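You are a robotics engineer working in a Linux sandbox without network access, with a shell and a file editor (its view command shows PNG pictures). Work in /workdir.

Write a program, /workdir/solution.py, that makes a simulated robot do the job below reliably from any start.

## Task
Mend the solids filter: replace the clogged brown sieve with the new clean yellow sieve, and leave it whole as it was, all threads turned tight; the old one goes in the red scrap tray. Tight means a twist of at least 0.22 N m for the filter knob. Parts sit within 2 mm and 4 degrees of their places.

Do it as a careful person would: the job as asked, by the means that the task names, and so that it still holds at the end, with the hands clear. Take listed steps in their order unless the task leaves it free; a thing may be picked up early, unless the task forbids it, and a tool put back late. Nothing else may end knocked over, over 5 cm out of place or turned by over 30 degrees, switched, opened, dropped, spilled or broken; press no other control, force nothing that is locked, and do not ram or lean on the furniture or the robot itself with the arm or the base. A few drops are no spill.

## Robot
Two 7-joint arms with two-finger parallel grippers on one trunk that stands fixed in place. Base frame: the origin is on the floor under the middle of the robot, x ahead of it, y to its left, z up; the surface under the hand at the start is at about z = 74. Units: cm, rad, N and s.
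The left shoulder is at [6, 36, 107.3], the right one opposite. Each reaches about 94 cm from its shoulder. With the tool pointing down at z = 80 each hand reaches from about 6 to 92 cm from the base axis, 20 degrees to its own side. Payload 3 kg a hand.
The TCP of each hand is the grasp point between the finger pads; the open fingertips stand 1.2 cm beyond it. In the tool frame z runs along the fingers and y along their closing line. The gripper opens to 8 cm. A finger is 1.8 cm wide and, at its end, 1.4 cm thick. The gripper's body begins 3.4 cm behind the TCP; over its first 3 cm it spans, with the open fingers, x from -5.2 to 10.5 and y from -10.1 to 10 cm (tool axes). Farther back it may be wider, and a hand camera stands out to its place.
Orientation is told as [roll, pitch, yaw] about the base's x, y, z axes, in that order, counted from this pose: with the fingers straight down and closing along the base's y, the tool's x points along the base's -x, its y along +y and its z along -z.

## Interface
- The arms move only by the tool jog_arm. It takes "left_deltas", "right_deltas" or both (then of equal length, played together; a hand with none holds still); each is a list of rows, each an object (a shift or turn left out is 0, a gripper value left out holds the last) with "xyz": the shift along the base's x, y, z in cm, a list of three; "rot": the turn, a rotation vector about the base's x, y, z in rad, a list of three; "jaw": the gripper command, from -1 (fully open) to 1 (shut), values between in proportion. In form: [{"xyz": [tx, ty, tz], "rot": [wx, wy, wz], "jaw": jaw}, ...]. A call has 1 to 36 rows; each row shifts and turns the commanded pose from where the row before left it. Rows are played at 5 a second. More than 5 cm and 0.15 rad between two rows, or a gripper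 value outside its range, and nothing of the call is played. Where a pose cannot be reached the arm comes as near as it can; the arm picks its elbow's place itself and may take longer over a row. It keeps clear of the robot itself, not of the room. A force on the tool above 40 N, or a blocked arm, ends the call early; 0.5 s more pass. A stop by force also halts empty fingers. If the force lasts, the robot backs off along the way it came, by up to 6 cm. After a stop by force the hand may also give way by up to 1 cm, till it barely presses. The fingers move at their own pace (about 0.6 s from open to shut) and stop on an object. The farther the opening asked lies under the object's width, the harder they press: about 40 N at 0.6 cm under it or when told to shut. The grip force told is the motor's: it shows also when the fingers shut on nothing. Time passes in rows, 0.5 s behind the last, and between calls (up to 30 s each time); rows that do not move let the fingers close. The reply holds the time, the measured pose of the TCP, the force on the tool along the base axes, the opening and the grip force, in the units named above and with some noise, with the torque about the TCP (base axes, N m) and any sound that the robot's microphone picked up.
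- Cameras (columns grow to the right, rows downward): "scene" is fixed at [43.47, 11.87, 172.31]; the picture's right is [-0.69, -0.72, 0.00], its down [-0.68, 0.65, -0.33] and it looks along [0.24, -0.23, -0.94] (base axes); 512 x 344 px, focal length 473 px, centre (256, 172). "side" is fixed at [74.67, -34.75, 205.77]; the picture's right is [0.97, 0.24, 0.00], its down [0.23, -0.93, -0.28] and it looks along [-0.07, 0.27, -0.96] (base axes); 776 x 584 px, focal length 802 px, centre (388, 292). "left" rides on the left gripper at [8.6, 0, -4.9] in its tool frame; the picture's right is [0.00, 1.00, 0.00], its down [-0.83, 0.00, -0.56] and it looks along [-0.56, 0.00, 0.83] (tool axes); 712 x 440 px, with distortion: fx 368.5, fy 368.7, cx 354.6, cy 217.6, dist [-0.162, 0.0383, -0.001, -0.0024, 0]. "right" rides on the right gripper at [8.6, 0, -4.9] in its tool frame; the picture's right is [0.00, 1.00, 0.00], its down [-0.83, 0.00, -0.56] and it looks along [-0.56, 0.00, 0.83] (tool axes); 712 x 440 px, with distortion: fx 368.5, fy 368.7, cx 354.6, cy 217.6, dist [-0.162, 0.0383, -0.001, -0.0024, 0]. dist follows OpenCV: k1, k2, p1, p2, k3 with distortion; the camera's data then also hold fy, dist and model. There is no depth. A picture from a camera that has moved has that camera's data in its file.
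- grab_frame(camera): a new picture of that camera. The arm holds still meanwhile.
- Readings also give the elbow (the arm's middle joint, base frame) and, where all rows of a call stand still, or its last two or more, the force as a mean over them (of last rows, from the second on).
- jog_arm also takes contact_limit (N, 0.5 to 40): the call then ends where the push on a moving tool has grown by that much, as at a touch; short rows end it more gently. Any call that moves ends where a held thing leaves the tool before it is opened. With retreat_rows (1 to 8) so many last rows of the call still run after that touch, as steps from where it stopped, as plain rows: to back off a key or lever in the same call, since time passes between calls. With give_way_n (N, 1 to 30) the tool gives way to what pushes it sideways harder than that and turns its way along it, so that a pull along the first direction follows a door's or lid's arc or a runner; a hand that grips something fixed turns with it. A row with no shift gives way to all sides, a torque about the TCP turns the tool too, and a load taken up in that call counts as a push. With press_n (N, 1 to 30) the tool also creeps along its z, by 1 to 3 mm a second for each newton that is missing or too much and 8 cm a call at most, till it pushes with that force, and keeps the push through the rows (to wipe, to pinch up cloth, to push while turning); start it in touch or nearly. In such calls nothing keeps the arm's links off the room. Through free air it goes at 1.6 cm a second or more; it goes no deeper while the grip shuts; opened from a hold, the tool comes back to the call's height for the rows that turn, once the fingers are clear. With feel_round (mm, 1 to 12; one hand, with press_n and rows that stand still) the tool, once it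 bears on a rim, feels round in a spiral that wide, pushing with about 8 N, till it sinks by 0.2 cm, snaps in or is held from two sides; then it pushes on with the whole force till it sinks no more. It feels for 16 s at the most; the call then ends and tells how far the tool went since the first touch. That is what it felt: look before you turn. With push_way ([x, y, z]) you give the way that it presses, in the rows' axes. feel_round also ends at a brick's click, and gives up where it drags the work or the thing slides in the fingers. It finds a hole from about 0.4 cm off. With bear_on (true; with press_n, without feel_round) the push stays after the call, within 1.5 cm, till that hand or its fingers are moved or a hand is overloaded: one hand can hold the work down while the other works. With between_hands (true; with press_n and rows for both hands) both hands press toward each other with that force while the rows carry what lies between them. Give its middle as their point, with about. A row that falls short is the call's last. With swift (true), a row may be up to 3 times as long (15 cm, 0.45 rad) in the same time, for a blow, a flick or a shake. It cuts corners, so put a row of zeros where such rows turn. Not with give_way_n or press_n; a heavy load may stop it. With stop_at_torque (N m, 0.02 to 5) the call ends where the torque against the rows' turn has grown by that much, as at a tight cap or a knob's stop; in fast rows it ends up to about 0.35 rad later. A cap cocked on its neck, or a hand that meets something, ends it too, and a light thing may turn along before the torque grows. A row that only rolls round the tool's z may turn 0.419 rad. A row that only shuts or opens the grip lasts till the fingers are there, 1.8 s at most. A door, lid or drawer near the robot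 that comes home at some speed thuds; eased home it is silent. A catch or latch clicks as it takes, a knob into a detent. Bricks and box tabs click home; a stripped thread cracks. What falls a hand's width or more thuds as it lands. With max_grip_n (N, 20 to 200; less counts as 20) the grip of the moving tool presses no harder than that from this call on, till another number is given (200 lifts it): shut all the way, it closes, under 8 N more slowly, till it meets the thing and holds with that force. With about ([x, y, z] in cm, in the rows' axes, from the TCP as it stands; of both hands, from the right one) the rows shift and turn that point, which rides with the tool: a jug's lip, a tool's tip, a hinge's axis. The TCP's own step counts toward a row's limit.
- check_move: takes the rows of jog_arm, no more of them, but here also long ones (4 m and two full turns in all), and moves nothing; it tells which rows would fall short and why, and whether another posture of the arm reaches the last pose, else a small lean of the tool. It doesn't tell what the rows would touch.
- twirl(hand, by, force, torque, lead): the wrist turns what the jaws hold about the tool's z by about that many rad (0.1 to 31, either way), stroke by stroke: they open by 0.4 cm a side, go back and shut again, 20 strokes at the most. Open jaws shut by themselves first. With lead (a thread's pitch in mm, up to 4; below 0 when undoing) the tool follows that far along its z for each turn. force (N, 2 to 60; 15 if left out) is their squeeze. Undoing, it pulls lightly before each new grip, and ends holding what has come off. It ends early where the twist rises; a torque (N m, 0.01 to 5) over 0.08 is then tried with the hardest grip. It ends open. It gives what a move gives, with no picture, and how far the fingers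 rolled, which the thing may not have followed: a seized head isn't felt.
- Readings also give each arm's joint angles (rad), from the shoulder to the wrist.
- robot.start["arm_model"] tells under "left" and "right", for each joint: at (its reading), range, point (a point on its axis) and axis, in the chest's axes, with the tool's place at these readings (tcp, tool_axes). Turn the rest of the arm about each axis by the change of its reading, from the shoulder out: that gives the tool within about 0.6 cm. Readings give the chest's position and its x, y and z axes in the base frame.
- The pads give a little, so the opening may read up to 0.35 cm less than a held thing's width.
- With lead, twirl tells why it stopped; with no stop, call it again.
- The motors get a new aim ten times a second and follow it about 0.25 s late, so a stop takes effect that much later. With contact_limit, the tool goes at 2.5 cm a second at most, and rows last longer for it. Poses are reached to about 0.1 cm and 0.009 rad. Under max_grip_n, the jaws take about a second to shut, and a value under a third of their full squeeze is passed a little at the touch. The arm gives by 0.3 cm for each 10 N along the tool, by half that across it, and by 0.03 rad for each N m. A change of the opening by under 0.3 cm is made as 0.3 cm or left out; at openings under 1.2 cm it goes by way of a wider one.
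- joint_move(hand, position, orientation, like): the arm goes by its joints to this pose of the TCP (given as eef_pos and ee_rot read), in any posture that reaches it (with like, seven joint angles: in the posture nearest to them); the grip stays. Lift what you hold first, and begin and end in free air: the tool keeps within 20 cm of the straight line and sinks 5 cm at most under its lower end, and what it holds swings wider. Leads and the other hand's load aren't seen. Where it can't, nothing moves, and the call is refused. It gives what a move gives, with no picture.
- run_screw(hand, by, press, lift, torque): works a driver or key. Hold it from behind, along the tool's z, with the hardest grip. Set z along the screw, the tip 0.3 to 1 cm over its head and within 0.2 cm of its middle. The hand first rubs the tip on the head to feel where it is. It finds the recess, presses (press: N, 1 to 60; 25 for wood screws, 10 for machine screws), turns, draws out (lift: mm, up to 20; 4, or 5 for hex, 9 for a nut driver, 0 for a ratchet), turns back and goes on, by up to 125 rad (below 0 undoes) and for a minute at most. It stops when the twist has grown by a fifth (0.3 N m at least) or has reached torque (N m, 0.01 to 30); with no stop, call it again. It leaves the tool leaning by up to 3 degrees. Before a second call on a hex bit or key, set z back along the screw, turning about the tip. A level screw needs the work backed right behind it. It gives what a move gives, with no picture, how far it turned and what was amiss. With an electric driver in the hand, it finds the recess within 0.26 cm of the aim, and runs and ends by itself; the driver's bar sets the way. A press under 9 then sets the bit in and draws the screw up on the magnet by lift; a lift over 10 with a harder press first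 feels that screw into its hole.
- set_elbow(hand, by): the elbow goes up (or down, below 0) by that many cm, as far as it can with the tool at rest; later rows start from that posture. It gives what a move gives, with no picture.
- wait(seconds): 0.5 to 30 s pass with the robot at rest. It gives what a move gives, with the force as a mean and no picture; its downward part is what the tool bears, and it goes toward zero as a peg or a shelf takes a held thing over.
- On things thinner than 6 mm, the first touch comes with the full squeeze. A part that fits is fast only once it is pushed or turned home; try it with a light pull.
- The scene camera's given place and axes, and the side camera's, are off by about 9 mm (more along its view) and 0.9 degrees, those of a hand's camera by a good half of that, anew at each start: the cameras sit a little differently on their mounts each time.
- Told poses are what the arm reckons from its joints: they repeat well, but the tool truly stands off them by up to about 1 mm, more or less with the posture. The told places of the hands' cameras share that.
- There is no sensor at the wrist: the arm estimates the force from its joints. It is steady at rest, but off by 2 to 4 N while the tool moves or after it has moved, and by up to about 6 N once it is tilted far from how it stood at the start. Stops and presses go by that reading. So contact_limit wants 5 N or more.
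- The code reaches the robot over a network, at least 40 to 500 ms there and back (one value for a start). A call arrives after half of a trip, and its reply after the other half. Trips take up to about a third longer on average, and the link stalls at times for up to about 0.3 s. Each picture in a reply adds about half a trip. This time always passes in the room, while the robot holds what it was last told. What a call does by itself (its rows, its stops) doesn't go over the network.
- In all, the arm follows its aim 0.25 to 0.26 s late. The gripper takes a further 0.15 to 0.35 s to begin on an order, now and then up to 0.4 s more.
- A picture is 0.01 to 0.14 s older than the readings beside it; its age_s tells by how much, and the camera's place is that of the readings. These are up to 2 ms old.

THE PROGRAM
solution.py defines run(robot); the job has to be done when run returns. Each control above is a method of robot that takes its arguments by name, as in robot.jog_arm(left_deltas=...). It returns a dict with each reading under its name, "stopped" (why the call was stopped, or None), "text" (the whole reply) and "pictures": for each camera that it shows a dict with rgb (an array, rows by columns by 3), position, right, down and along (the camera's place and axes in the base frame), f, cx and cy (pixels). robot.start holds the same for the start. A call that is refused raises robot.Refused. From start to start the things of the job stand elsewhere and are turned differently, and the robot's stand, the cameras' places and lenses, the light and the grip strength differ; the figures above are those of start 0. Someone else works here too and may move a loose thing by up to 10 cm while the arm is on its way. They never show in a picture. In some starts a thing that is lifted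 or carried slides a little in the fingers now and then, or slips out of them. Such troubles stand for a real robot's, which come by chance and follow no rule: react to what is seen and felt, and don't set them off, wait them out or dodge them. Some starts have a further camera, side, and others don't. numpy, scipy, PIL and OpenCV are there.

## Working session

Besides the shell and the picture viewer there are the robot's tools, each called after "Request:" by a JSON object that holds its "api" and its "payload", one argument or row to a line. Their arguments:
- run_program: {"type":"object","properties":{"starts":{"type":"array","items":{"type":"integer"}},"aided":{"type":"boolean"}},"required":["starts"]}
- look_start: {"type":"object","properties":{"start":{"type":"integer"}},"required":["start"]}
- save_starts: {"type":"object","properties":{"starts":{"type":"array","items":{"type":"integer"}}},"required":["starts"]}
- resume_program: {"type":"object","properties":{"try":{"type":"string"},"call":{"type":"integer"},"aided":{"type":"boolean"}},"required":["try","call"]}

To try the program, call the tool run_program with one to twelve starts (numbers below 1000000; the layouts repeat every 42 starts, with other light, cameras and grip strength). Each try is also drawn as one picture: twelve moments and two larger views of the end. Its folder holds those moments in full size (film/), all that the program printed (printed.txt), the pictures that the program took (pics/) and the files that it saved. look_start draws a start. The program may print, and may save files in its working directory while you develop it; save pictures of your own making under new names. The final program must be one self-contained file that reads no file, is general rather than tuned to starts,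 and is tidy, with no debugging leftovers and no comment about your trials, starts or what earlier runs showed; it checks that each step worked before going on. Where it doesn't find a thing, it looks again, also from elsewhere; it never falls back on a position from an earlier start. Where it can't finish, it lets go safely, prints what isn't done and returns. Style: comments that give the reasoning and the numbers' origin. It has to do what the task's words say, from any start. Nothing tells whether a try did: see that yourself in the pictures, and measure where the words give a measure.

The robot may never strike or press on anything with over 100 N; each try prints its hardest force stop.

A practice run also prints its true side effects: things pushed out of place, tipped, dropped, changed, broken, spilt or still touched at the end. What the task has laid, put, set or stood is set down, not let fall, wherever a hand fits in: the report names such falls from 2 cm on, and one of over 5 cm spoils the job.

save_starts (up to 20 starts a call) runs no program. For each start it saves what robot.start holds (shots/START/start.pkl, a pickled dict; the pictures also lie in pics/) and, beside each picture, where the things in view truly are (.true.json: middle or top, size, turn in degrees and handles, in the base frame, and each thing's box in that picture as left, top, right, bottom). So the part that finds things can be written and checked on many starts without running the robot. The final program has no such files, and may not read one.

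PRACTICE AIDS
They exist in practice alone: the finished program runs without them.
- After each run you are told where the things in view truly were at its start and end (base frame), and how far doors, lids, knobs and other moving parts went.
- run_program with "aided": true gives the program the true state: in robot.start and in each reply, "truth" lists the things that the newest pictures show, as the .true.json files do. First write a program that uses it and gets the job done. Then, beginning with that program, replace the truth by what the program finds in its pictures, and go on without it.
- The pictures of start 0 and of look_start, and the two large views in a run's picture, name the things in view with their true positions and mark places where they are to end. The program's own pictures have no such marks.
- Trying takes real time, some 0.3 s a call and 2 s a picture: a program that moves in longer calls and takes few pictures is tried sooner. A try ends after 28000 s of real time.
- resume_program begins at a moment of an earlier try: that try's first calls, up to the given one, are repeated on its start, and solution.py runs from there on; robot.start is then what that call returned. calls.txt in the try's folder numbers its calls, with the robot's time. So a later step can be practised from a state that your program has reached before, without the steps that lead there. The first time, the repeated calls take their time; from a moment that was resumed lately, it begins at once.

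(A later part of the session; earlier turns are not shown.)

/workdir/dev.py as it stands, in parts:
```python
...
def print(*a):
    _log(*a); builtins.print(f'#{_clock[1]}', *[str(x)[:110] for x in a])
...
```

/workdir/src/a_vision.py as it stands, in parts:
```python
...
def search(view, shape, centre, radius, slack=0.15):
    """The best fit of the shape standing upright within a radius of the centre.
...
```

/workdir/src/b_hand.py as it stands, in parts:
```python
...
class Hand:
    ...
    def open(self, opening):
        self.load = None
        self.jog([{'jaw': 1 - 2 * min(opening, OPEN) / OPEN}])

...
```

```bash
cd /workdir && sed -n 420,820p src/c_job.py; cat src/d_drop.py dev.py
```

```text
        self.places.pop(part.name, None)

    def take_loose(self, part):
        """Pick a part up from the table, following it if it is moved meanwhile."""
        opening = part.width + 2.4
        for _ in range(TRIES):
            pose = self.locate(part.shape, part.lean)
            self.use_hand_for(pose.p)
            R = self.roomy_attitude(pose.p, part, lambda R: grip_on(part, pose, R), opening)
            if R is None:
                return self.take_anyhow(part, pose)
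            self.travel(raised(grip_on(part, pose, R), 3.5), opening)
            seen = self.find_in(self.hand.look(), part.shape, pose.p, 1.5)
            if seen and apart(seen.p, pose.p) < 1.0:
                self.close_on(part, seen, grip_on(part, seen, R))
                return self.hand.go(raised(self.hand.pose, 3.0), 1.0)
        raise Setback(f'the {part.name} does not show from close by')

    def take_anyhow(self, part, pose):
        """Pick up a part that is tilted, upside down or cramped, by the hold that suits best."""
        choices = []
        for hold in part.holds:
            opening = min(hold.width + 1.6, OPEN)
            for tool in tools_for(hold, pose):
                if tool.R[2, 2] > -0.55:  # the fingers stay within 1 rad of straight down
                    continue
                room = min(self.room_at(backed(tool, by), opening, part) for by in (0, 3))
                for hand in self.able_hands if room > 0 else ():
                    ease = min(hand.arm.ease(tool), hand.arm.ease(raised(backed(tool, 3), 6)))
                    # Room and ease count up to where they suffice; then a square hold is firmest.
                    merit = (2 * min(room, 0.8) + 3 * min(ease, AT_EASE) - 0.6 * abs(math.sin(hold.lean))
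                             - 0.5 * tool.R[2, 2] + 0.4 * (hand is self.hand)
                             - sum(hand is h and np.linalg.norm(tool.R - R) < 1 for h, R in self.tried))
                    if ease > 0.1:
                        choices.append((merit, hand, hold, tool, opening))
        if not choices:
            raise DeadEnd(f'no hand gets at the {part.name} at {pose.p.round(1)}')
        _, hand, hold, tool, opening = max(choices, key=lambda choice: choice[0])
        self.tried.append((hand, tool.R))
        self.use(hand)
        self.travel(raised(backed(tool, 3), 6), opening)
        if hand.feel(-6 * UP, 0.5, 8):
            raise Setback(f'the hand meets something above the {part.name}')
        self.close_on(part, pose, tool, hold)
        self.astray = True  # it has to be looked at again once it is set down
        if hand.feel(3 * UP, 0.3, 12):
            raise Setback(f'the {part.name} is caught')

    def hand_over(self):
        """Turn over a part that is held from below: the other hand takes it from its top."""
        giver, taker, part = self.hand, self.other(self.hand), self.hand.load.part
        hold = part.holds[0]
        opening = hold.width + 2.4
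        # Both arms are at ease here with level hands, and clear the table and the filter.
        meeting = Pose((46, 0, self.board + 25), attitude(0))
        on_its_side = Pose(meeting.p, turn((-taker.side * math.pi / 2, 0, 0)))
        offer = max((on_its_side @ upright((0, 0, 0), k * math.pi / 4) @ giver.load.grasp.inverse()
                     for k in range(8)), key=giver.arm.ease)
        self.travel(meeting)
        try:
            if not giver.swing_to(offer):
                raise Setback(f'the {giver.name} hand cannot hold out the {part.name}')
            self.see_past_load()
            pose, body = giver.pose @ giver.load.grasp, KDTree(giver.pose(hand_hull(giver.opening + 1)))
            take = max(tools_for(hold, pose), key=lambda tool: min(
                body.query(tool(hand_hull(opening)))[0].min(), 3) + 3 * min(taker.arm.ease(tool), AT_EASE))
            if not taker.swing_to(backed(take, 12)):
                raise Setback(f'the {taker.name} hand cannot reach for the {part.name}')
            taker.go(backed(take, 3), 2.0, opening)
            self.hand = taker
            self.close_on(part, pose, take, hold)
        finally:
            self.hand = taker if taker.load else giver
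            empty = self.other(self.hand)
            empty.open(empty.opening + 1.4)
            empty.go(backed(empty.pose, 10), 1.5)
            empty.swing_to(empty.rest)
            self.hand.swing_to(meeting)

    def take_off_rod(self, part):
        """Grip the top part of the stack and draw it off the rod."""
        pose = self.seated(self.sight_filter(part.lean), part)
        if pose is None:
            raise Setback(f'the {part.name} does not show on the rod')
        if part is KNOB:
            return self.unscrew(pose.p[2])
        if part is BAFFLE and self.baffle_yaw is None:
            self.baffle_yaw = pose.yaw
        pose = Pose(self.on_axis(part.seat), pose.R)
        grip = grip_on(part, pose, self.attitudes(pose.p, part.lean)[0])
        # On a sieve, fingers opened wider than this would land on the bowl's rim.
        opening = part.width + (0.75 if part.lean else 1.8)
        self.travel(raised(grip, ROD_TOP + 3.0 - part.seat - part.grip), opening)
        self.hand.go(raised(grip, 2.2), 1.5)
        self.close_on(part, pose, grip)
        if not self.comes_free(12):
            raise Setback(f'the {part.name} sticks in the filter')
        self.draw_off()

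    def comes_free(self, force):
        """Whether the held part follows a short pull alone; if not, it is let go.

        The filter weighs 9 N and stands loose between brackets 1.5 cm high, so
        the pull ends before it could leave them.
        """
        hand = self.hand
        z = hand.pose.p[2]
        if not hand.feel_to(z + 0.7, 0.15, force) and hand.borne < 7:
            return True
        hand.feel_to(z, 0.15, 15)
        hand.open(hand.opening + 0.9)
        return False

    def draw_off(self):
        part = self.hand.load.part
        self.stack.remove(part)
        if self.hand.feel_to(self.board + ROD_TOP + 1.0 + part.grip, 0.5, 20):
            raise Setback(f'the {part.name} sticks on the rod')

    def holding_at(self, foot, R):
        """The tool's pose, headed like R, at which the held part stands upright on foot."""
        load = self.hand.load
        level = load.grasp.inverse()
        tool = upright((0, 0, 0), heading_of(R) - heading_of(level.R)) @ level
        # Beyond these leans the hand would meet the table. The part is then stood
        # on its edge with the rest as its tilt, and settles by itself.
        rest = load.lean - np.clip(load.lean, -0.3, 0.65) if load.askew else 0
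        return Pose(foot + load.part.bulk[0][0] * abs(math.sin(rest)) * UP, turn(-rest * tool.R[:, 1])) @ tool

    def stand_down(self, foot, R):
        """Lower the held part till it stands, and let go; returns whether it stood on foot."""
        hand, part = self.hand, self.hand.load.part
        goal = self.holding_at(foot, R)
        hand.go(raised(goal, hand.pose.p[2] - goal.p[2]))
        if not hand.feel_to(goal.p[2] + 0.4, 0.4, 7) or hand.pose.p[2] < goal.p[2] + 0.6:
            hand.feel_to(goal.p[2] - 0.4, 0.12, 5)
        if hand.pose.p[2] > goal.p[2] + 0.6:
            return False
        self.places[part.name] = Pose(foot)
        hand.open(part.width + 1.5)
        hand.go(raised(hand.pose, 4.0), 2.0)
        return True

    def park(self):
        """Set the held part on a bare patch of the table, in front of the board."""
        hand, part = self.hand, self.hand.load.part
        spots = [self.filter.p + (x, y * hand.side, -BOARD)
                 for x in (-22, -33) for y in (0, -12, 12, -24, 24)]
        # Within 47 cm of a shoulder, the arm is cramped or the other one is in the way.
        spots.sort(key=lambda spot: -min(47, *(apart(spot, h.shoulder) for h in self.hands)))
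        for spot in spots:
            if any(apart(spot, pose.p) < 11.5 for pose in self.places.values()):
                continue
            view = self.look_at(spot, 21)
            if view and is_bare(view, spot, part.bulk[0][0] + 1.0):
                lean = np.clip(hand.load.lean, -0.3, 0.65) if hand.load.askew else part.lean
                R = self.attitudes(spot, lean if abs(lean) > 0.2 else 0)[0]
                self.travel(raised(self.holding_at(spot, R), 2.0))
                self.see_past_load()
                if self.stand_down(spot, R):
                    return
        raise Setback(f'there is no free place for the {part.name}')

    def scrap(self):
        """Set the held sieve on the floor of the tray."""
        tray = self.places[TRAY.name]
        floor = tray.p + TRAY_FLOOR * UP
        R = self.roomy_attitude(tray.p, OLD_SIEVE, lambda R: self.holding_at(floor, R), 4.0)
        if R is None:
            raise DeadEnd('the hand does not get into the tray')
        # From just above the tray's 3 cm wall: is the tray still there?
        self.travel(raised(self.holding_at(tray.p, R), 4.5))
        seen = self.find_in(self.see_past_load(), TRAY, tray.p, 4)
        if seen is None or apart(seen.p, tray.p) > 1.5:
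            self.locate(TRAY)
            raise Setback('the tray is not where it was')
        tray = self.places[TRAY.name] = seen
        if not self.stand_down(tray.p + TRAY_FLOOR * UP, R):
            raise Setback('the brown sieve does not get down to the floor of the tray')
        # The floor leaves the sieve 2.3 cm on each side.
        if apart(self.locate(OLD_SIEVE_SHAPE, OLD_SIEVE.lean).p, tray.p) > 2.3:
            raise Setback('the brown sieve is not in the tray')
        self.scrapped = True

    # ---- onto the rod

    def thread_on(self, R):
        """Bring the held part's bore onto the rod, whose pointed tip forgives 0.15 cm."""
        hand, part = self.hand, self.hand.load.part
        entry = ROD_TOP - part.mouth
        self.travel(self.holding_at(self.on_axis(ROD_TOP + 1.0), R))
        self.see_past_load()
        goal = self.holding_at(self.on_axis(entry), R)
        hand.line_up(raised(goal, 0.4))
        # The knob only sinks 0.5 cm, down to the start of its thread, and needs a push for it.
        depth = 0.3 if part is KNOB else 0.75
        hand.feel_to(goal.p[2] - 0.9, 0.1, 6)
        for options in ({}, {'feel_round': 3}, None):
            if hand.pose.p[2] > goal.p[2] - depth:
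                self.see_past_load()
            if (hand.pose @ hand.load.grasp).p[2] < self.board + entry - depth:
                return
            if options is not None:
                hand.press(5, **options)
        hand.feel_to(hand.pose.p[2] + 1.0 + part.mouth, 0.3, 7)
        self.sight_filter(part.lean)
        raise Setback(f'the {part.name} does not go onto the rod')

    def fit_on(self):
        """Slide the held part down the rod onto its seat, and let go."""
        hand, part = self.hand, self.hand.load.part
        R = self.attitudes(self.filter.p, part.lean)[0]
        self.thread_on(R)
        if part is BAFFLE:  # its spokes go back as they were
            turned = self.baffle_yaw + heading_of(hand.load.grasp.inverse().R)
            R = attitude(wrap(turned, BAFFLE_SHAPE.period))
        if part is not KNOB:
            seat = self.holding_at(self.on_axis(part.seat), R)
            hand.go(raised(seat, hand.pose.p[2] - seat.p[2]))
            for force in (8, 12, 16):
                if not hand.feel_to(seat.p[2] + 0.35, 0.35, force) or hand.pose.p[2] < seat.p[2] + 1.5:
                    break
            hand.feel_to(seat.p[2] - 0.25, 0.1, 5)
            if hand.pose.p[2] > seat.p[2] + 1.5:
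                raise Setback(f'the {part.name} sticks on its way down the rod')
        hand.open(part.width + (0.75 if part.lean else 1.5))
        self.stack.append(part)
        hand.go(raised(hand.pose, self.board + ROD_TOP + 4 - hand.pose.p[2]), 1.5)
        if self.seated(self.sight_filter(part.lean), part) is None:
            raise Setback(f'the {part.name} does not show on its seat')

    # ---- the knob

    def centre_on_knob(self, foot):
        """With the open fingers round the knob, get onto its axis and height."""
        hand = self.hand
        hand.line_up(Pose((*self.filter.p[:2], foot + KNOB.grip), attitude(heading_of(hand.pose.R))), 0.08)

    def reach_round_knob(self, foot):
        hand, grip = self.hand, Pose((*self.filter.p[:2], foot + KNOB.grip), attitude(0))
        self.travel(raised(grip, 3.0), KNOB.width + 1.5)
        hand.line_up(raised(grip, 2.0), 0.08)
        if hand.feel_to(grip.p[2], 0.4, 8):
            raise Setback('the fingers do not get round the knob')

    def unscrew(self, foot):
        """Turn the knob, whose foot is at that height, off its thread and lift it away."""
        hand = self.hand
        self.reach_round_knob(foot)
        self.opened = True
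        while foot < self.board + ROD_TOP + 0.5:
            # Each stroke uses all but 0.25 rad at either end of the wrist's range.
            hand.roll(hand.roll_room[1] - 0.25)
            self.centre_on_knob(foot)
            hand.shut()
            if abs(hand.opening - KNOB.width) > 0.4:
                raise Setback('the knob is not between the fingers')
            stroke = hand.roll_room[0] + 0.25
            hand.roll(stroke)
            foot -= PITCH * stroke / (2 * math.pi)
            if foot > self.board + THREAD_END + 0.03:
                held = Pose(hand.pose.p - KNOB.grip * UP)
                hand.load = Load(KNOB, hand.opening, hand.pose.inverse() @ held, False)
                if self.comes_free(7):
                    return self.draw_off()
            hand.open(KNOB.width + 1.4)
        raise Setback('the knob does not come off')

    def tighten(self):
        """Run the knob down its thread, till it has twice withstood the full twist."""
        hand = self.hand
        pose = self.seated(self.sight_filter(0), KNOB)
        if pose is None:
            raise Setback('the knob does not show on the rod')
        self.reach_round_knob(pose.p[2])
        stops = 0
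        for _ in range(8):  # a call makes nearly three turns
            z = hand.pose.p[2]
            stopped = hand.note(self.robot.twirl(hand=hand.name, by=31, force=15, torque=TIGHT,
                                                 lead=10 * PITCH))
            stops = stops + 1 if 'rose to the torque' in (stopped or '') else 0
            if stops == 2:
                break
            self.centre_on_knob(max(hand.pose.p[2] - KNOB.grip, self.board + KNOB.seat))
        hand.go(raised(hand.pose, 4.0), 2.0)
        pose = self.seated(self.sight_filter(0), KNOB)
        if stops < 2 or pose is None or abs(pose.p[2] - self.board - KNOB.seat) > 0.2:
            raise Setback('the knob is not tight on the lid')
        self.tight = True

    # ---- the plan

    def step(self):
        """Do the next thing that the state of the work calls for."""
        right_so_far = self.stack == MENDED[:len(self.stack)]
        wanted = MENDED[len(self.stack):][:1] if right_so_far and self.scrapped else []
        load = self.hand.load
        if load and load.askew:
            self.hand_over() if abs(load.lean) > 2.2 else self.park()
        elif load and load.part is OLD_SIEVE:
            self.scrap()
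        elif load:
            self.fit_on() if [load.part] == wanted else self.park()
        elif self.astray:
            self.find_again()
        elif not right_so_far:
            self.part = self.stack[-1]
            if self.part is OLD_SIEVE:
                self.use_hand_for(self.places[TRAY.name].p)
                self.use_hand_for(self.locate(TRAY).p)
            else:
                self.use_hand_for(self.filter.p)
            self.take_off_rod(self.part)
        elif not self.scrapped or wanted:
            self.part = wanted[0] if wanted else OLD_SIEVE
            self.use_hand_for(self.places[self.part.name].p)
            self.take_loose(self.part)
        else:
            self.part = KNOB
            self.use_hand_for(self.filter.p)
            self.tighten()

    def back_off(self):
        """After a setback: straight up and clear, with empty fingers opened first."""
        hand = self.hand
        if not hand.load:
            self.astray = self.part is not None
            if self.astray and self.part.name not in self.places:
                self.places[self.part.name] = Pose((*hand.pose.p[:2], self.board))
            if self.astray and hand.reading[hand.name + '_grasp_force'] > 1:
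                hand.open(max(hand.opening, self.part.width) + 0.75)
        if hand.pose.p[2] < self.board + CARRY - 0.5:
            hand.feel_to(self.board + CARRY, 0.5, 20)
        if abs(hand.reading[hand.name + '_elbow'][1]) > abs(hand.shoulder[1]) + 9:
            hand.note(self.robot.set_elbow(hand=hand.name, by=20))  # up is away from the wall

    def find_again(self):
        """The part may have dropped back onto the rod, or anywhere else and any way up."""
        part = self.part
        self.stack = [other for other in self.stack if other is not part]
        if apart(self.places[part.name].p, self.filter.p) < 8:
            # From high enough to clear a part that lies across the bowl.
            self.use_hand_for(self.filter.p)
            view = self.look_at(self.on_axis(RIM), 14, part.lean)
            if view and self.seated(view, part):
                self.stack.append(part)
                del self.places[part.name]
        if part not in self.stack:
            pose = self.locate_fallen(part)
            # The fit gives the tilt of a thing as small as the knob only to 0.05 rad.
            if pose.tilt > 0.06 or min(abs(pose.p[2] - z) for z in self.levels) > 0.3:
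                return self.take_anyhow(part, pose)
        self.astray = False

    def work(self):
        setbacks, surveyed, clear = 0, False, True
        while not self.tight:
            try:
                if not clear:
                    self.back_off()
                    clear = True
                if not surveyed:
                    self.survey()
                    surveyed = True
                self.step()
            except Setback as setback:
                print(f'Setback: {setback}.')
                setbacks += 7 if isinstance(setback, DeadEnd) else 1
                clear = self.hand is None
                if setbacks > SETBACKS or sum(hand.knocks for hand in self.hands) > 2:
                    return

    def leave(self):
        """Set down what is still held, and take the hand away."""
        for action in (self.back_off, lambda: self.hand.load and self.park(), self.retire):
            try:
                if self.hand:
                    action()
            except Setback as setback:
                print(f'While leaving: {setback}.')

    def left_undone(self):
        missing = [part for k, part in enumerate(MENDED) if self.stack[:k + 1] != MENDED[:k + 1]]
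        return (['the brown sieve is not in the tray'] * (not self.scrapped)
                + [f'the {part.name} is not fitted' for part in missing]
                + ['the knob is not tight'] * (not self.tight))


def run(robot):
    job = Job(robot)
    job.work()
    job.leave()
    undone = job.left_undone()
    print('Not done: ' + '; '.join(undone) + '.' if undone else 'The filter is mended.')

# ======== practice only: let parts fall on the way, to exercise the recovery ========
_MODE = 'MODE'
_travel = Job.travel; _D = {}
def _dropping(self, goal, opening=None):
    h = self.hand
    if not _D:
        _D['rng'] = rng = np.random.default_rng(int(self.robot.start['pictures']['left']['rgb'].sum()))
        _D['todo'] = {n: int(rng.integers(2)) if 'sieve' not in n else 0 for n in rng.choice(['knob', 'lid', 'baffle', 'brown sieve', 'yellow sieve'], COUNT, replace=False)}
    rng, todo = _D['rng'], _D['todo']
    part = h.load and h.load.part
    if part and not h.load.askew and part.name in todo and apart(h.pose.p, goal.p) > 10:
        going_back = apart(goal.p, self.filter.p) < 3
        if 'sieve' in part.name or todo[part.name] == going_back:
            del todo[part.name]
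            here = h.pose; t = rng.uniform(0.03, 0.97); safe = self.board + ROD_TOP + 1.5 + part.grip
            if here.p[2] < safe - .5: h.go(raised(here, safe - here.p[2]))
            end = raised(goal, max(safe - goal.p[2], 0))
            if rng.uniform() < float(_MODE):
                spot = self.filter.p + (rng.uniform(-24, -17), rng.uniform(-8, 8), 19)
                _travel(self, Pose(spot, attitude(0)))
                z = np.array([0, -h.side * math.cos(.85), math.sin(.85)])
                R0 = turn(swing_between(-UP, z)) @ FINGERS_DOWN
                R0 = max((R0 @ turn(k * math.pi / 4 * UP) @ turn((0, part.lean, 0)).T for k in range(8)), key=lambda R: h.arm.ease(Pose(spot + 8 * UP, R)) + (R[2, 0] < -.3))
                h.swing_to(Pose(spot + 8 * UP, R0)); h.load = None; h.open(8)
                h.jog([{'rot': (np.cross(h.pose.R[:, 2], -UP) * .14).tolist()}] * 7); h.swing_to(Pose(spot + 8 * UP, attitude(0)))
            else:
                rows = h.rows_to(end); k = min(int(t * len(rows)), len(rows) - 1)
                rows[max(k - 1, 0)]['jaw'] = 1 - 2 * (part.width + 1) / 8; h.load = None
                h.jog(rows[:k + 2])
            raise Setback(f'PRACTICE DROP of the {part.name}')
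    return _travel(self, goal, opening)
Job.travel = _dropping


# ======== development logging (not part of the final program) ========
import pickle, time, functools
np.set_printoptions(precision=3, suppress=True, linewidth=200)
_H = {}
def _fmt(v):
    if isinstance(v, Pose): return f'<{v.p.round(2)} y{v.yaw:.3f} t{v.tilt:.3f}>'
    if isinstance(v, Fit): return f'{_fmt(v.pose)} s{v.support:.2f}'
    if isinstance(v, (Part, Shape, Hand)): return v.name
    if isinstance(v, View): return f'view{getattr(v, "n", "")}'
    if isinstance(v, float): return f'{v:.2f}'
    if isinstance(v, np.ndarray): return str(v.round(2)).replace('\n', '') if v.size < 10 else f'{len(v)}x{v.mean(0).round(1)}'
    if isinstance(v, Job): return ''
    if isinstance(v, (list, tuple)): return '[' + ','.join(_fmt(x) for x in v) + ']'
    return str(v)[:150]
_depth = [0]; _clock = [0, 0]
import builtins
def _log(*a):
    with open('log.txt', 'a') as f: builtins.print(f'{_clock[0]:6.1f} #{_clock[1]:<4d}' + ' ' * _depth[0], *a, file=f)
def print(*a):
    _log(*a); builtins.print(f'#{_clock[1]}', *[str(x)[:110] for x in a])
def _trace(owner, name, enter=True, extra=None):
    f = getattr(owner, name, None) if owner else globals().get(name)
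    if f is None: return
    @functools.wraps(f)
    def g(*a, **k):
        if enter: _log('>', name, *map(_fmt, a[1:] if owner else a))
        _depth[0] += 1
        try: r = f(*a, **k)
        finally: _depth[0] -= 1
        if not enter: _log(name, *map(_fmt, a[1:] if owner else a), '->', _fmt(r), extra(*a) if extra else '')
        return r
    if owner: setattr(owner, name, g)
    else: globals()[name] = g
def _state(h, *a):
    r = h.reading; n = h.name
    return f"| at {r[n + '_eef_pos']} {r[n + '_ee_rot']} F{r[n + '_ft_force']} T{r[n + '_wrist_torque']} w{r[n + '_grip_width']}"
for _n in 'survey calibrate sight_filter locate take_loose take_off_rod draw_off park scrap thread_on fit_on unscrew tighten retire find_again back_off leave locate_fallen take_anyhow hand_over'.split(): _trace(Job, _n)
_say = print
for _n in 'seated close_on stand_down comes_free find_in inspect'.split(): _trace(Job, _n, False)
for _n in 'line_up feel shut press swing_to'.split(): _trace(Hand, _n, False, _state)
for _n in 'search is_bare search_fallen'.split(): _trace(None, _n, False)
_trace(Job, 'see_past_load', False, lambda j: (lambda h: f'grasp {h.load.grasp.p.round(3)} part {_fmt(h.pose @ h.load.grasp)} up {(h.pose @ h.load.grasp).R[:2, 2]} s{_last[-3:]}')(j.hand))
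_last = [0]; _fit = fit
def fit(*a, **k):
    r = _fit(*a, **k); _last.append(round(float(r.support), 2))
    if len(a) > 5: _log('calib', _fmt(r), len(a[0]), a[0][0].mount.p)
    return r
_reaches = Hand.reaches
def _r2(h, *a):
    r = _reaches(h, *a)
    if not r: _log('unreachable', h.name, _fmt(a[0]), heading_of(a[0].R), _txt[0][:200])
    return r
Hand.reaches = _r2
_look = Hand.look; _txt = ['']
def _l2(h):
    v = _look(h); v.n = _clock[1]
    with open('views.pkl', 'ab') as f: pickle.dump((v.n, h.name, v.tool.p, v.tool.R, v.opening, v.mount.p, v.mount.R, h.load and (h.load.part.name, h.load.grasp.p, h.load.grasp.R)), f)
    return v
Hand.look = _l2
class _Spy:
    def __init__(s, robot): s._r = robot; s.start = robot.start; s.Refused = robot.Refused; s._seen = {}
    def __getattr__(s, name):
        f = getattr(s._r, name)
        def g(**k):
            _clock[1] += 1
            try: r = f(**k)
            except s.Refused as e: _log('!! refused', name, str(e)[:80], k.get('position')); raise
            _clock[0] = r.get('clock', _clock[0]); _txt[0] = r['text']
            known = ('clock', 'left_', 'right_', 'chest', 'left joints', 'right joints')
            if name not in ('check_move', 'grab_frame'):
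                odd = [l for l in r['text'].split('\n') if not l.startswith(known) and 'changed by as much as was asked' not in l and not l.startswith(('hardest press', 'stops so far'))]
                if odd: _log('!!', name, odd)
            if name in ('jog_arm', 'twirl', 'joint_move', 'set_elbow'):
                for h in ('left', 'right'):
                    q, e = r[h + '_joint angles'], r[h + '_elbow']
                    if (q[5] < .25 or abs(q[4]) > 1.7 or abs(e[1]) > 43 or abs(q[2]) > .8) and s._seen.get(h) != round(q[4], 1): _log('POSTURE', h, q, e, r[h + '_eef_pos'])
                    s._seen[h] = round(q[4], 1)
            if name == 'grab_frame':
                for t in r.get('truth', []):
                    now = (t.get('centre'), t.get('yaw'), t.get('tilt'))
                    if s._seen.get(t['name']) != now and now[0] and t['name'] not in ('leaflet', 'work board'): _log('   TRUE', t['name'], *now)
                    s._seen[t['name']] = now
            return r
        return g
_run = run
def run(robot):
    t0 = time.time(); _run(_Spy(robot)); print('real s', round(time.time() - t0), 'sim s', _clock[0])
```

```bash
cd /workdir && ls runs | tail -12; grep -n "PRACTICE" runs/027_start305/log.txt; awk '/PRACTICE DROP of the brown/{f=1} f' runs/027_start305/log.txt | grep -v "search_fallen\|unreachable" | cut -c1-230 | head -120
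```

```text
026_start207
026_start208
026_start209
026_start210
027_start300
027_start301
027_start302
027_start303
027_start304
027_start305
027_start306
027_start307
153: 337.7 #220  Setback: PRACTICE DROP of the brown sieve.
 337.7 #220  Setback: PRACTICE DROP of the brown sieve.
 337.7 #220  > back_off
 337.7 #220  > find_again
 337.7 #220   > locate_fallen brown sieve
 339.4 #222    swing_to <[ 60.69 -15.81  94.33] y2.329 t2.562> -> True | at [60.7, -15.83, 94.31] [-0.003, 0.577, 2.326] F[1.1, -0.1, 2.9] T[0.09, 0.39, 0.17] w3.18
 342.1 #225       TRUE clogged brown sieve [66.6, -19.8, 77.5] 90.0 142
 342.1 #225       TRUE red scrap tray [65.6, -30.2, 76.5] -90.0 0
 363.9 #232     swing_to <[ 67.19 -13.03  94.33] y0.000 t3.142> -> True | at [67.21, -13.07, 94.37] [0.004, 0.0, 0.0] F[-0.1, 0.7, 0.7] T[-0.24, 0.2, -0.02] w7.99
 369.0 #238     swing_to <[ 67.19 -25.03  94.33] y0.000 t3.142> -> True | at [67.18, -25.12, 94.3] [-0.004, 0.0, 0.002] F[-0.8, -1.3, 1.2] T[0.15, 0.02, 0.0] w7.99
 371.2 #241    inspect brown sieve [ 67.19 -19.03  76.55] 0.40 -> <[ 67.17 -18.39  79.56] y-2.156 t2.480> 
 371.2 #241   > take_anyhow brown sieve <[ 67.17 -18.39  79.56] y-2.156 t2.480>
 384.5 #243    swing_to <[ 66.38 -20.69  94.33] y1.287 t3.080> -> True | at [66.38, -20.63, 94.34] [-0.003, 0.063, 1.246] F[1.2, -1.5, -1.1] T[0.06, 0.25, 0.01] w7.99
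 388.6 #245    feel [-0. -0. -6.] 0.50 8 -> False | at [66.41, -20.74, 84.06] [0.0, 0.059, 1.239] F[1.5, -0.6, 0.8] T[0.12, 0.46, 0.14] w7.99
 390.9 #247     line_up <[ 66.38 -20.69  84.08] y1.287 t3.080> 0.07 -> None | at [66.36, -20.71, 84.07] [0.0, 0.059, 1.248] F[0.9, -1.2, 1.2] T[0.08, 0.32, 0.14] w7.99
 393.6 #248     feel [-0.05 -0.17 -2.98] 0.30 7 -> False | at [66.33, -20.8, 81.16] [-0.002, 0.059, 1.248] F[1.0, 0.5, 0.6] T[-0.08, 0.17, 0.19] w7.99
 395.2 #249      !! jog_arm ['stopped in row 1 (right hand): the held thing left the tool; the commanded pose is now the measured one']
 395.2 #249     shut -> None | at [66.29, -20.9, 81.13] [-0.002, 0.066, 1.246] F[-1.0, -2.9, 2.8] T[0.11, 0.22, 0.22] w4.62
 395.2 #249  Setback: the brown sieve is not between the fingers.
 395.2 #249  > back_off
 401.4 #250   feel [ 0.   0.  13.2] 0.50 20 -> False | at [66.29, -20.89, 94.32] [-0.004, 0.065, 1.245] F[0.4, -0.9, 2.6] T[-0.05, 0.11, 0.06] w0.0
 401.4 #250  > find_again
 401.4 #250   > locate_fallen brown sieve
 403.6 #252    swing_to <[ 60.98 -12.51  96.69] y2.382 t2.562> -> True | at [61.0, -12.44, 96.68] [0.002, 0.583, 2.386] F[-0.4, 1.4, 4.0] T[-0.18, 0.27, 0.02] w0.0
 406.3 #255       TRUE clogged brown sieve [67.6, -18.1, 77.5] 100.0 142
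 427.6 #262     swing_to <[ 67.71 -12.06  94.33] y0.000 t3.142> -> True | at [67.7, -12.05, 94.32] [0.0, 0.002, -0.004] F[1.8, 0.2, 1.9] T[0.02, 0.4, -0.03] w7.96
 432.8 #268     swing_to <[ 67.71 -24.06  94.33] y0.000 t3.142> -> True | at [67.72, -24.07, 94.33] [0.002, -0.002, -0.002] F[0.1, 0.2, 0.9] T[-0.1, 0.26, 0.22] w7.96
 435.0 #271    inspect brown sieve [ 67.71 -18.06  77.33] 0.40 -> <[ 67.89 -16.55  79.49] y-1.531 t2.483> 
 435.0 #271   > take_anyhow brown sieve <[ 67.89 -16.55  79.49] y-1.531 t2.483>
 448.2 #273    swing_to <[ 70.24 -18.72  94.33] y-1.396 t2.788> -> True | at [70.25, -18.73, 94.3] [0.349, -0.03, 1.909] F[0.1, -1.1, 0.5] T[0.07, 0.24, 0.21] w7.96
 452.5 #275    feel [-0. -0. -6.] 0.50 8 -> False | at [70.27, -18.68, 83.59] [0.352, -0.028, 1.907] F[1.5, -1.3, 1.2] T[0.11, 0.14, 0.16] w7.96
 453.4 #276     line_up <[ 70.24 -18.72  83.51] y-1.396 t2.788> 0.07 -> None | at [70.25, -18.69, 83.48] [0.352, -0.028, 1.907] F[1.0, -0.9, 1.3] T[0.07, 0.11, 0.14] w7.96
 456.2 #277     feel [-1.   -0.26 -2.79] 0.30 7 -> False | at [69.18, -19.02, 80.69] [0.352, -0.028, 1.907] F[1.5, -0.9, 1.5] T[0.24, 0.33, 0.22] w7.96
 458.6 #278      !! jog_arm ['stopped in row 1 (right hand): the held thing left the tool; the commanded pose is now the measured one']
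 458.6 #278     shut -> None | at [69.44, -19.44, 81.18] [0.356, -0.028, 1.904] F[1.1, -6.0, 5.2] T[0.1, 0.38, 0.15] w3.37
 458.6 #278  Setback: the brown sieve is not between the fingers.
 458.6 #278  > back_off
 466.8 #280   feel [ 0.    0.   13.05] 0.50 20 -> False | at [69.37, -19.22, 93.96] [0.351, -0.031, 1.906] F[2.7, -2.4, 1.3] T[0.28, 0.41, -0.17] w4.14
 466.8 #280  > find_again
 466.8 #280   > locate_fallen brown sieve
 469.2 #282    swing_to <[ 61.56 -10.83  96.62] y2.406 t2.562> -> True | at [61.53, -10.86, 96.66] [-0.003, 0.583, 2.403] F[-0.4, 1.1, 2.9] T[-0.01, 0.38, 0.1] w4.14
 471.9 #285       TRUE clogged brown sieve [65.4, -17.4, 77.6] 104.0 141
 492.9 #292     swing_to <[ 65.46 -11.38  94.33] y0.000 t3.142> -> True | at [65.43, -11.4, 94.32] [0.0, 0.0, -0.002] F[0.8, 0.4, 1.7] T[-0.17, 0.24, 0.14] w7.96
 498.1 #298     swing_to <[ 65.46 -23.38  94.33] y0.000 t3.142> -> True | at [65.44, -23.4, 94.3] [0.0, -0.002, 0.0] F[0.4, 1.1, 2.7] T[-0.21, 0.19, 0.18] w7.96
 500.3 #301    inspect brown sieve [ 65.46 -17.38  77.41] 0.40 -> <[ 66.37 -16.17  79.54] y-2.058 t2.469> 
 500.3 #301   > take_anyhow brown sieve <[ 66.37 -16.17  79.54] y-2.058 t2.469>
 511.6 #303    swing_to <[ 65.17 -18.24  94.33] y-0.207 t3.056> -> True | at [65.21, -18.21, 94.37] [0.046, 0.071, 0.96] F[1.1, -2.0, 1.9] T[0.16, 0.07, 0.15] w7.96
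 515.7 #305    feel [-0. -0. -6.] 0.50 8 -> False | at [65.15, -18.22, 84.03] [0.046, 0.071, 0.96] F[0.9, 0.7, 0.5] T[0.01, 0.47, 0.13] w7.96
 516.6 #306     line_up <[ 65.17 -18.24  84.08] y-0.207 t3.056> 0.07 -> None | at [65.14, -18.22, 84.04] [0.046, 0.071, 0.96] F[0.9, 0.7, 0.3] T[0.0, 0.46, 0.13] w7.96
 519.4 #307     feel [-0.24 -0.09 -2.95] 0.30 7 -> False | at [64.99, -18.35, 81.19] [0.046, 0.071, 0.96] F[0.3, 0.0, 1.2] T[-0.05, 0.26, 0.14] w7.96
 520.9 #308     shut -> None | at [64.89, -18.58, 81.45] [0.047, 0.077, 0.957] F[-3.4, -4.6, 6.0] T[-0.19, 0.36, 0.07] w6.22
 520.9 #308  Setback: the brown sieve is not between the fingers.
 520.9 #308  > back_off
 528.6 #310   feel [ 0.    0.   12.93] 0.50 20 -> False | at [65.01, -18.44, 94.19] [0.048, 0.07, 0.956] F[1.9, -1.2, -0.6] T[0.08, 0.34, 0.07] w6.96
 528.6 #310  > find_again
 528.6 #310   > locate_fallen brown sieve
 531.0 #312    swing_to <[ 59.97 -10.53  96.66] y2.419 t2.562> -> True | at [59.92, -10.52, 96.72] [0.0, 0.58, 2.422] F[0.5, 2.7, 2.6] T[-0.22, 0.21, 0.17] w6.96
 533.7 #315       TRUE clogged brown sieve [65.5, -17.4, 77.6] 106.0 141
 533.7 #315       TRUE solids filter bowl [68.2, -6.5, 81.2] -90.0 0
 552.9 #322     swing_to <[ 65.62 -11.44  94.33] y0.000 t3.142> -> True | at [65.6, -11.47, 94.34] [0.002, 0.0, 0.0] F[1.8, 0.8, 1.4] T[-0.24, 0.45, 0.09] w7.96
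 558.1 #328     swing_to <[ 65.62 -23.44  94.33] y0.000 t3.142> -> True | at [65.63, -23.51, 94.3] [0.002, -0.002, 0.002] F[0.7, -0.2, 2.6] T[-0.11, 0.23, 0.29] w7.96
 560.2 #331    inspect brown sieve [ 65.62 -17.44  77.31] 0.40 -> <[ 66.46 -16.18  79.56] y-2.301 t2.470> 
 560.2 #331   > take_anyhow brown sieve <[ 66.46 -16.18  79.56] y-2.301 t2.470>
 560.2 #331    > retire
 572.9 #333     swing_to <[ 31.   -30.6  110.31] y0.000 t3.142> -> True | at [30.98, -30.56, 110.33] [0.002, -0.002, 0.003] F[0.2, 1.1, 1.0] T[-0.12, 0.37, 0.24] w7.96
 577.9 #335    swing_to <[ 64.44 -17.59  94.33] y2.833 t3.019> -> True | at [64.45, -17.59, 94.31] [-0.105, 0.068, 0.796] F[0.2, 0.9, 0.2] T[-0.24, -0.06, -0.01] w7.99
 582.1 #337    feel [-0. -0. -6.] 0.50 8 -> False | at [64.46, -17.58, 84.07] [-0.101, 0.061, 0.794] F[0.2, 0.3, 1.0] T[0.07, -0.04, -0.06] w7.99
 583.2 #338     line_up <[ 64.44 -17.59  84.06] y2.833 t3.019> 0.07 -> None | at [64.43, -17.57, 84.08] [-0.104, 0.068, 0.794] F[-0.5, 0.7, 0.5] T[-0.01, -0.06, -0.01] w7.99
 586.2 #339     feel [ 0.09 -0.36 -3.  ] 0.30 7 -> False | at [64.5, -17.92, 81.04] [-0.104, 0.068, 0.794] F[-0.6, 0.4, 0.0] T[0.01, -0.09, -0.04] w7.99
 588.5 #340     shut -> None | at [64.51, -17.93, 81.07] [-0.104, 0.068, 0.794] F[-0.5, 0.4, 0.0] T[0.03, -0.06, -0.03] w6.99
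 588.5 #340    close_on brown sieve <[ 66.46 -16.18  79.56] y-2.301 t2.470> <[ 64.53 -17.95  81.09] y2.833 t3.019> [[3.00,0,0.40],7.20,2.54] -> None 
 591.7 #341    feel [0. 0. 3.] 0.30 12 -> False | at [64.54, -17.92, 84.12] [-0.106, 0.068, 0.796] F[-0.9, 0.7, -1.5] T[0.03, -0.24, -0.15] w6.88
 591.7 #341  > hand_over
 600.7 #345   swing_to <[ 47.47  -0.41 102.64] y0.636 t2.078> -> True | at [47.46, -0.42, 102.63] [0.801, 0.801, 2.208] F[3.1, 0.6, -0.5] T[-0.16, 0.22, -0.42] w6.88
 602.0 #347       TRUE clogged brown sieve [46.2, -3.0, 100.4] -170.0 73
 602.0 #347   see_past_load -> view347 grasp [-2.71  -0.023  1.34 ] part <[ 45.98  -0.   100.02] y-2.355 t1.571> up [ 0.002 -1.   ] s[0.17, 0.23, 0.23]
 605.7 #348   swing_to <[ 46.01 -16.4  100.02] y-2.616 t1.571> -> True | at [46.07, -16.39, 100.1] [1.571, 0.523, -0.002] F[2.8, 2.6, 0.7] T[0.12, 0.07, 0.68] w7.96
 607.5 #349   POSTURE right [0.112, 0.115, 0.103, 2.543, 1.747, 1.468, -0.572] [17.6, -33.89, 137.8] [45.97, -7.43, 99.85]
 608.4 #350     POSTURE right [0.113, 0.099, 0.105, 2.548, 1.756, 1.454, -0.562] [17.11, -33.89, 137.9] [46.0, -7.41, 100.1]
 608.4 #350    line_up <[ 46.    -7.4  100.02] y-2.616 t1.571> 0.07 -> None | at [46.0, -7.41, 100.1] [1.564, 0.526, -0.004] F[2.7, 3.1, 1.6] T[-0.12, 0.12, 0.53] w4.55
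 610.1 #351     !! jog_arm ['heard: thud', 'stopped in row 6 (left hand): the held thing left the tool; the commanded pose is now the measured one']
 610.1 #351    feel [-0.01  3.01  0.  ] 0.30 7 -> True | at [46.03, -6.0, 100.11] [1.564, 0.526, -0.004] F[1.4, 1.6, 0.0] T[0.17, 0.04, 0.51] w4.55
 616.6 #354   swing_to <[ 31.   -30.6  110.31] y0.000 t3.142> -> True | at [30.98, -30.62, 110.29] [-0.002, 0.002, 0.0] F[2.0, -0.6, 0.5] T[0.2, 0.57, 0.01] w5.96
 619.3 #355  Setback: the brown sieve has slipped out of the fingers.
 619.3 #355  > back_off
 619.3 #355  > find_again
 619.3 #355   > locate_fallen brown sieve
 619.3 #355    > retire
 622.0 #356     swing_to <[ 31.    30.6  110.31] y0.000 t3.142> -> True | at [30.97, 30.66, 110.27] [0.0, -0.003, 0.001] F[0.0, 1.3, 1.0] T[-0.11, -0.02, -0.05] w0.07
 626.1 #359    swing_to <[38.8   4.61 94.33] y2.575 t2.562> -> True | at [38.83, 4.65, 94.34] [0.003, 0.583, 2.574] F[-0.6, 0.8, 1.9] T[-0.19, 0.1, 0.16] w5.96
 628.8 #362       TRUE clear filter lid [46.2, 17.6, 75.6] -90.0 0
 628.8 #362       TRUE clogged brown sieve [37.3, 15.6, 76.6] -4.0 141
 652.4 #365     swing_to <[46.18  8.55 94.33] y2.828 t2.562> -> True | at [46.17, 8.52, 94.34] [0.007, 0.579, 2.831] F[-2.7, 0.4, 0.5] T[-0.26, -0.11, 0.14] w7.96
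 659.8 #371     swing_to <[53.48 12.18 94.33] y0.000 t3.142> -> True | at [53.52, 12.17, 94.34] [0.0, -0.004, 0.002] F[0.3, -0.3, 1.7] T[-0.15, 0.17, 0.03] w7.96
 664.2 #376     swing_to <[53.48  0.18 94.33] y0.000 t3.142> -> True | at [53.47, 0.2, 94.38] [0.003, 0.004, 0.004] F[0.9, -1.3, 1.2] T[0.03, 0.54, 0.16] w7.96
 666.4 #379    inspect brown sieve [53.48  6.18 80.3 ] 0.40 -> None 
 677.0 #381    swing_to <[ 37.5    5.44 101.9 ] y2.575 t2.562> -> True | at [37.5, 5.42, 101.88] [0.006, 0.58, 2.583] F[-0.3, 0.5, 1.6] T[-0.12, 0.28, 0.11] w7.96
 692.0 #386     swing_to <[48.4   8.75 94.33] y2.806 t2.562> -> True | at [48.32, 8.77, 94.32] [0.002, 0.581, 2.808] F[0.6, 0.9, 2.8] T[-0.04, 0.19, 0.32] w7.96
 700.0 #392     swing_to <[55.64 12.23 94.33] y0.000 t3.142> -> True | at [55.69, 12.22, 94.31] [0.002, 0.002, 0.0] F[0.7, 0.4, 0.5] T[-0.1, 0.17, 0.34] w7.96
 705.5 #398     swing_to <[55.64  0.23 94.33] y0.000 t3.142> -> True | at [55.63, 0.21, 94.34] [0.002, 0.0, 0.002] F[2.1, 0.6, 2.4] T[-0.08, 0.34, 0.2] w7.96
 707.9 #401    inspect brown sieve [55.64  6.23 76.74] 0.40 -> None 
 731.0 #404     swing_to <[46.33  9.34 94.33] y2.836 t2.562> -> True | at [46.38, 9.35, 94.34] [0.002, 0.58, 2.84] F[0.3, 1.2, 0.8] T[-0.16, 0.31, 0.12] w7.96
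 738.5 #410     swing_to <[53.65 13.03 94.33] y0.000 t3.142> -> True | at [53.64, 12.98, 94.34] [0.003, 0.0, -0.003] F[1.8, 0.9, 0.3] T[-0.14, 0.43, 0.24] w7.96
 742.9 #415     swing_to <[53.65  1.03 94.33] y0.000 t3.142> -> True | at [53.65, 0.99, 94.32] [0.003, -0.002, -0.002] F[1.3, -0.2, 0.7] T[-0.13, 0.34, 0.13] w7.96
 745.1 #418    inspect brown sieve [53.65  7.03 80.17] 0.40 -> None 
 756.3 #420    swing_to <[ 41.5    0.03 101.9 ] y2.441 t2.562> -> True | at [41.5, 0.05, 101.9] [0.0, 0.576, 2.447] F[1.1, 0.4, 2.7] T[-0.02, 0.47, 0.15] w7.96
 770.7 #425     swing_to <[ 40.9  -10.92  94.33] y2.292 t2.562> -> True | at [40.9, -10.98, 94.36] [0.002, 0.581, 2.292] F[0.0, 2.2, 3.2] T[-0.12, 0.37, 0.13] w7.96
 777.9 #431     swing_to <[ 45.97 -10.68  94.33] y0.000 t3.142> -> True | at [45.97, -10.74, 94.32] [0.0, 0.002, 0.002] F[1.3, 0.8, 0.8] T[-0.07, 0.14, 0.05] w7.96
 783.2 #437     swing_to <[ 45.97 -22.68  94.33] y0.000 t3.142> -> True | at [45.93, -22.72, 94.36] [0.002, 0.0, 0.002] F[1.8, 1.4, 0.9] T[-0.17, 0.46, 0.28] w7.96
 785.4 #440    inspect brown sieve [ 45.97 -16.68  76.85] 0.40 -> None 
 807.5 #443     swing_to <[47.33  7.54 94.33] y2.803 t2.562> -> True | at [47.37, 7.53, 94.3] [0.0, 0.581, 2.805] F[0.7, 1.1, 0.5] T[-0.18, 0.18, 0.18] w7.96
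 815.1 #449     swing_to <[54.57 10.99 94.33] y0.000 t3.142> -> True | at [54.53, 10.95, 94.28] [-0.002, 0.0, -0.002] F[0.3, -0.1, 0.9] T[-0.27, 0.19, 0.14] w7.96
 820.2 #454     swing_to <[54.57 -1.01 94.33] y0.000 t3.142> -> True | at [54.52, -0.9, 94.36] [-0.002, 0.0, -0.002] F[3.3, 0.1, 1.7] T[-0.17, 0.62, 0.18] w7.96
 823.1 #457    inspect brown sieve [54.57  4.99 79.96] 0.40 -> None 
 834.0 #459    swing_to <[ 26.41  -1.56 101.9 ] y2.633 t2.562> -> True | at [26.36, -1.55, 101.9] [0.0, 0.583, 2.639] F[1.2, 0.4, 1.1] T[-0.29, 0.27, 0.17] w7.96
 860.1 #466    swing_to <[31.5  16.87 97.37] y2.955 t2.242> -> True | at [31.49, 16.87, 97.36] [0.002, 0.899, 2.953] F[-1.4, 3.2, 2.2] T[-0.33, 0.17, 0.08] w7.96
 873.9 #471     swing_to <[29.72 15.72 94.33] y3.126 t2.562> -> True | at [29.73, 15.7, 94.35] [0.005, 0.583, 3.128] F[0.8, 0.7, 2.7] T[-0.11, 0.45, 0.36] w7.96
 879.6 #478     swing_to <[29.73 21.36 94.33] y-3.110 t2.562> -> True | at [29.7, 21.36, 94.28] [0.003, 0.579, -3.108] F[-0.1, 0.8, 2.7] T[-0.14, 0.18, 0.22] w7.96
 887.8 #484     swing_to <[37.39  9.6  94.33] y0.000 t3.142> -> True | at [37.37, 9.6, 94.32] [0.002, -0.005, 0.0] F[1.4, -0.6, 1.5] T[-0.15, 0.32, 0.25] w7.96
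 890.1 #487    inspect brown sieve [37.39 15.6  76.39] 0.40 -> <[38.37 16.78 78.61] y-2.402 t2.467> 
 890.1 #487   > take_anyhow brown sieve <[38.37 16.78 78.61] y-2.402 t2.467>
```

```bash
cd /workdir && cat > slips.py <<'E'
import glob,re
for f in sorted(glob.glob('runs/*/log.txt')):
    L=open(f).read().split('\n')
    for i,l in enumerate(L):
        m=re.search(r'the (.*) has slipped out',l)
        if m:
            key={'knob':'knob','lid':'lid','baffle':'baffle','brown sieve':'brown','yellow sieve':'yellow'}.get(m.group(1),m.group(1))
            nxt=next((x for x in L[i:] if 'TRUE' in x and key in x),'')
            ctx=next((x for x in L[i::-1] if re.match(r'\s*[\d.]+ #\d+\s+> ',x)),'')
            print(f.split('/')[1],l.split('#')[1][:4],m.group(1),'|',ctx.split('>')[1][:14] if ctx else '','|',nxt.split('TRUE')[-1][-34:])
E
python3 slips.py
```

```text
023_start105 175  brown sieve |  draw_off |  sieve [68.1, -11.5, 79.8] -94.0 0
023_start37 220  yellow sieve |  locate yellow | w sieve [80.1, 19.1, 77.4] -20.0 0
023_start4 223  yellow sieve |  thread_on [[  | w sieve [78.1, 3.5, 79.8] -141.0 0
025_start3 134  lid |  draw_off | 
026_start1 309  lid |  locate lid 0. | ter lid [41.2, 10.6, 75.6] -90.0 0
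026_start201 132  knob |  park | ter knob [45.8, -1.0, 74.8] 66.0 0
026_start204 241  yellow sieve |  thread_on [[  | w sieve [65.8, 21.8, 77.4] 110.0 0
027_start301 268  yellow sieve |  park | low sieve [67.2, 0.5, 77.4] 70.0 0
027_start302 113  knob |  park | er knob [57.1, 3.6, 74.8] -113.0 0
027_start302 441  knob |  locate knob 0 | er knob [57.1, 3.6, 74.8] -114.0 0
027_start304 232  yellow sieve |  thread_on [[  | ow sieve [74.5, 9.5, 77.4] 108.0 0
027_start305 355  brown sieve |  hand_over |  sieve [37.3, 15.6, 76.6] -4.0 141
027_start305 608  brown sieve |  park | 
027_start306 377  yellow sieve |  thread_on [[  | ow sieve [58.2, 12.6, 77.4] 93.0 0
```

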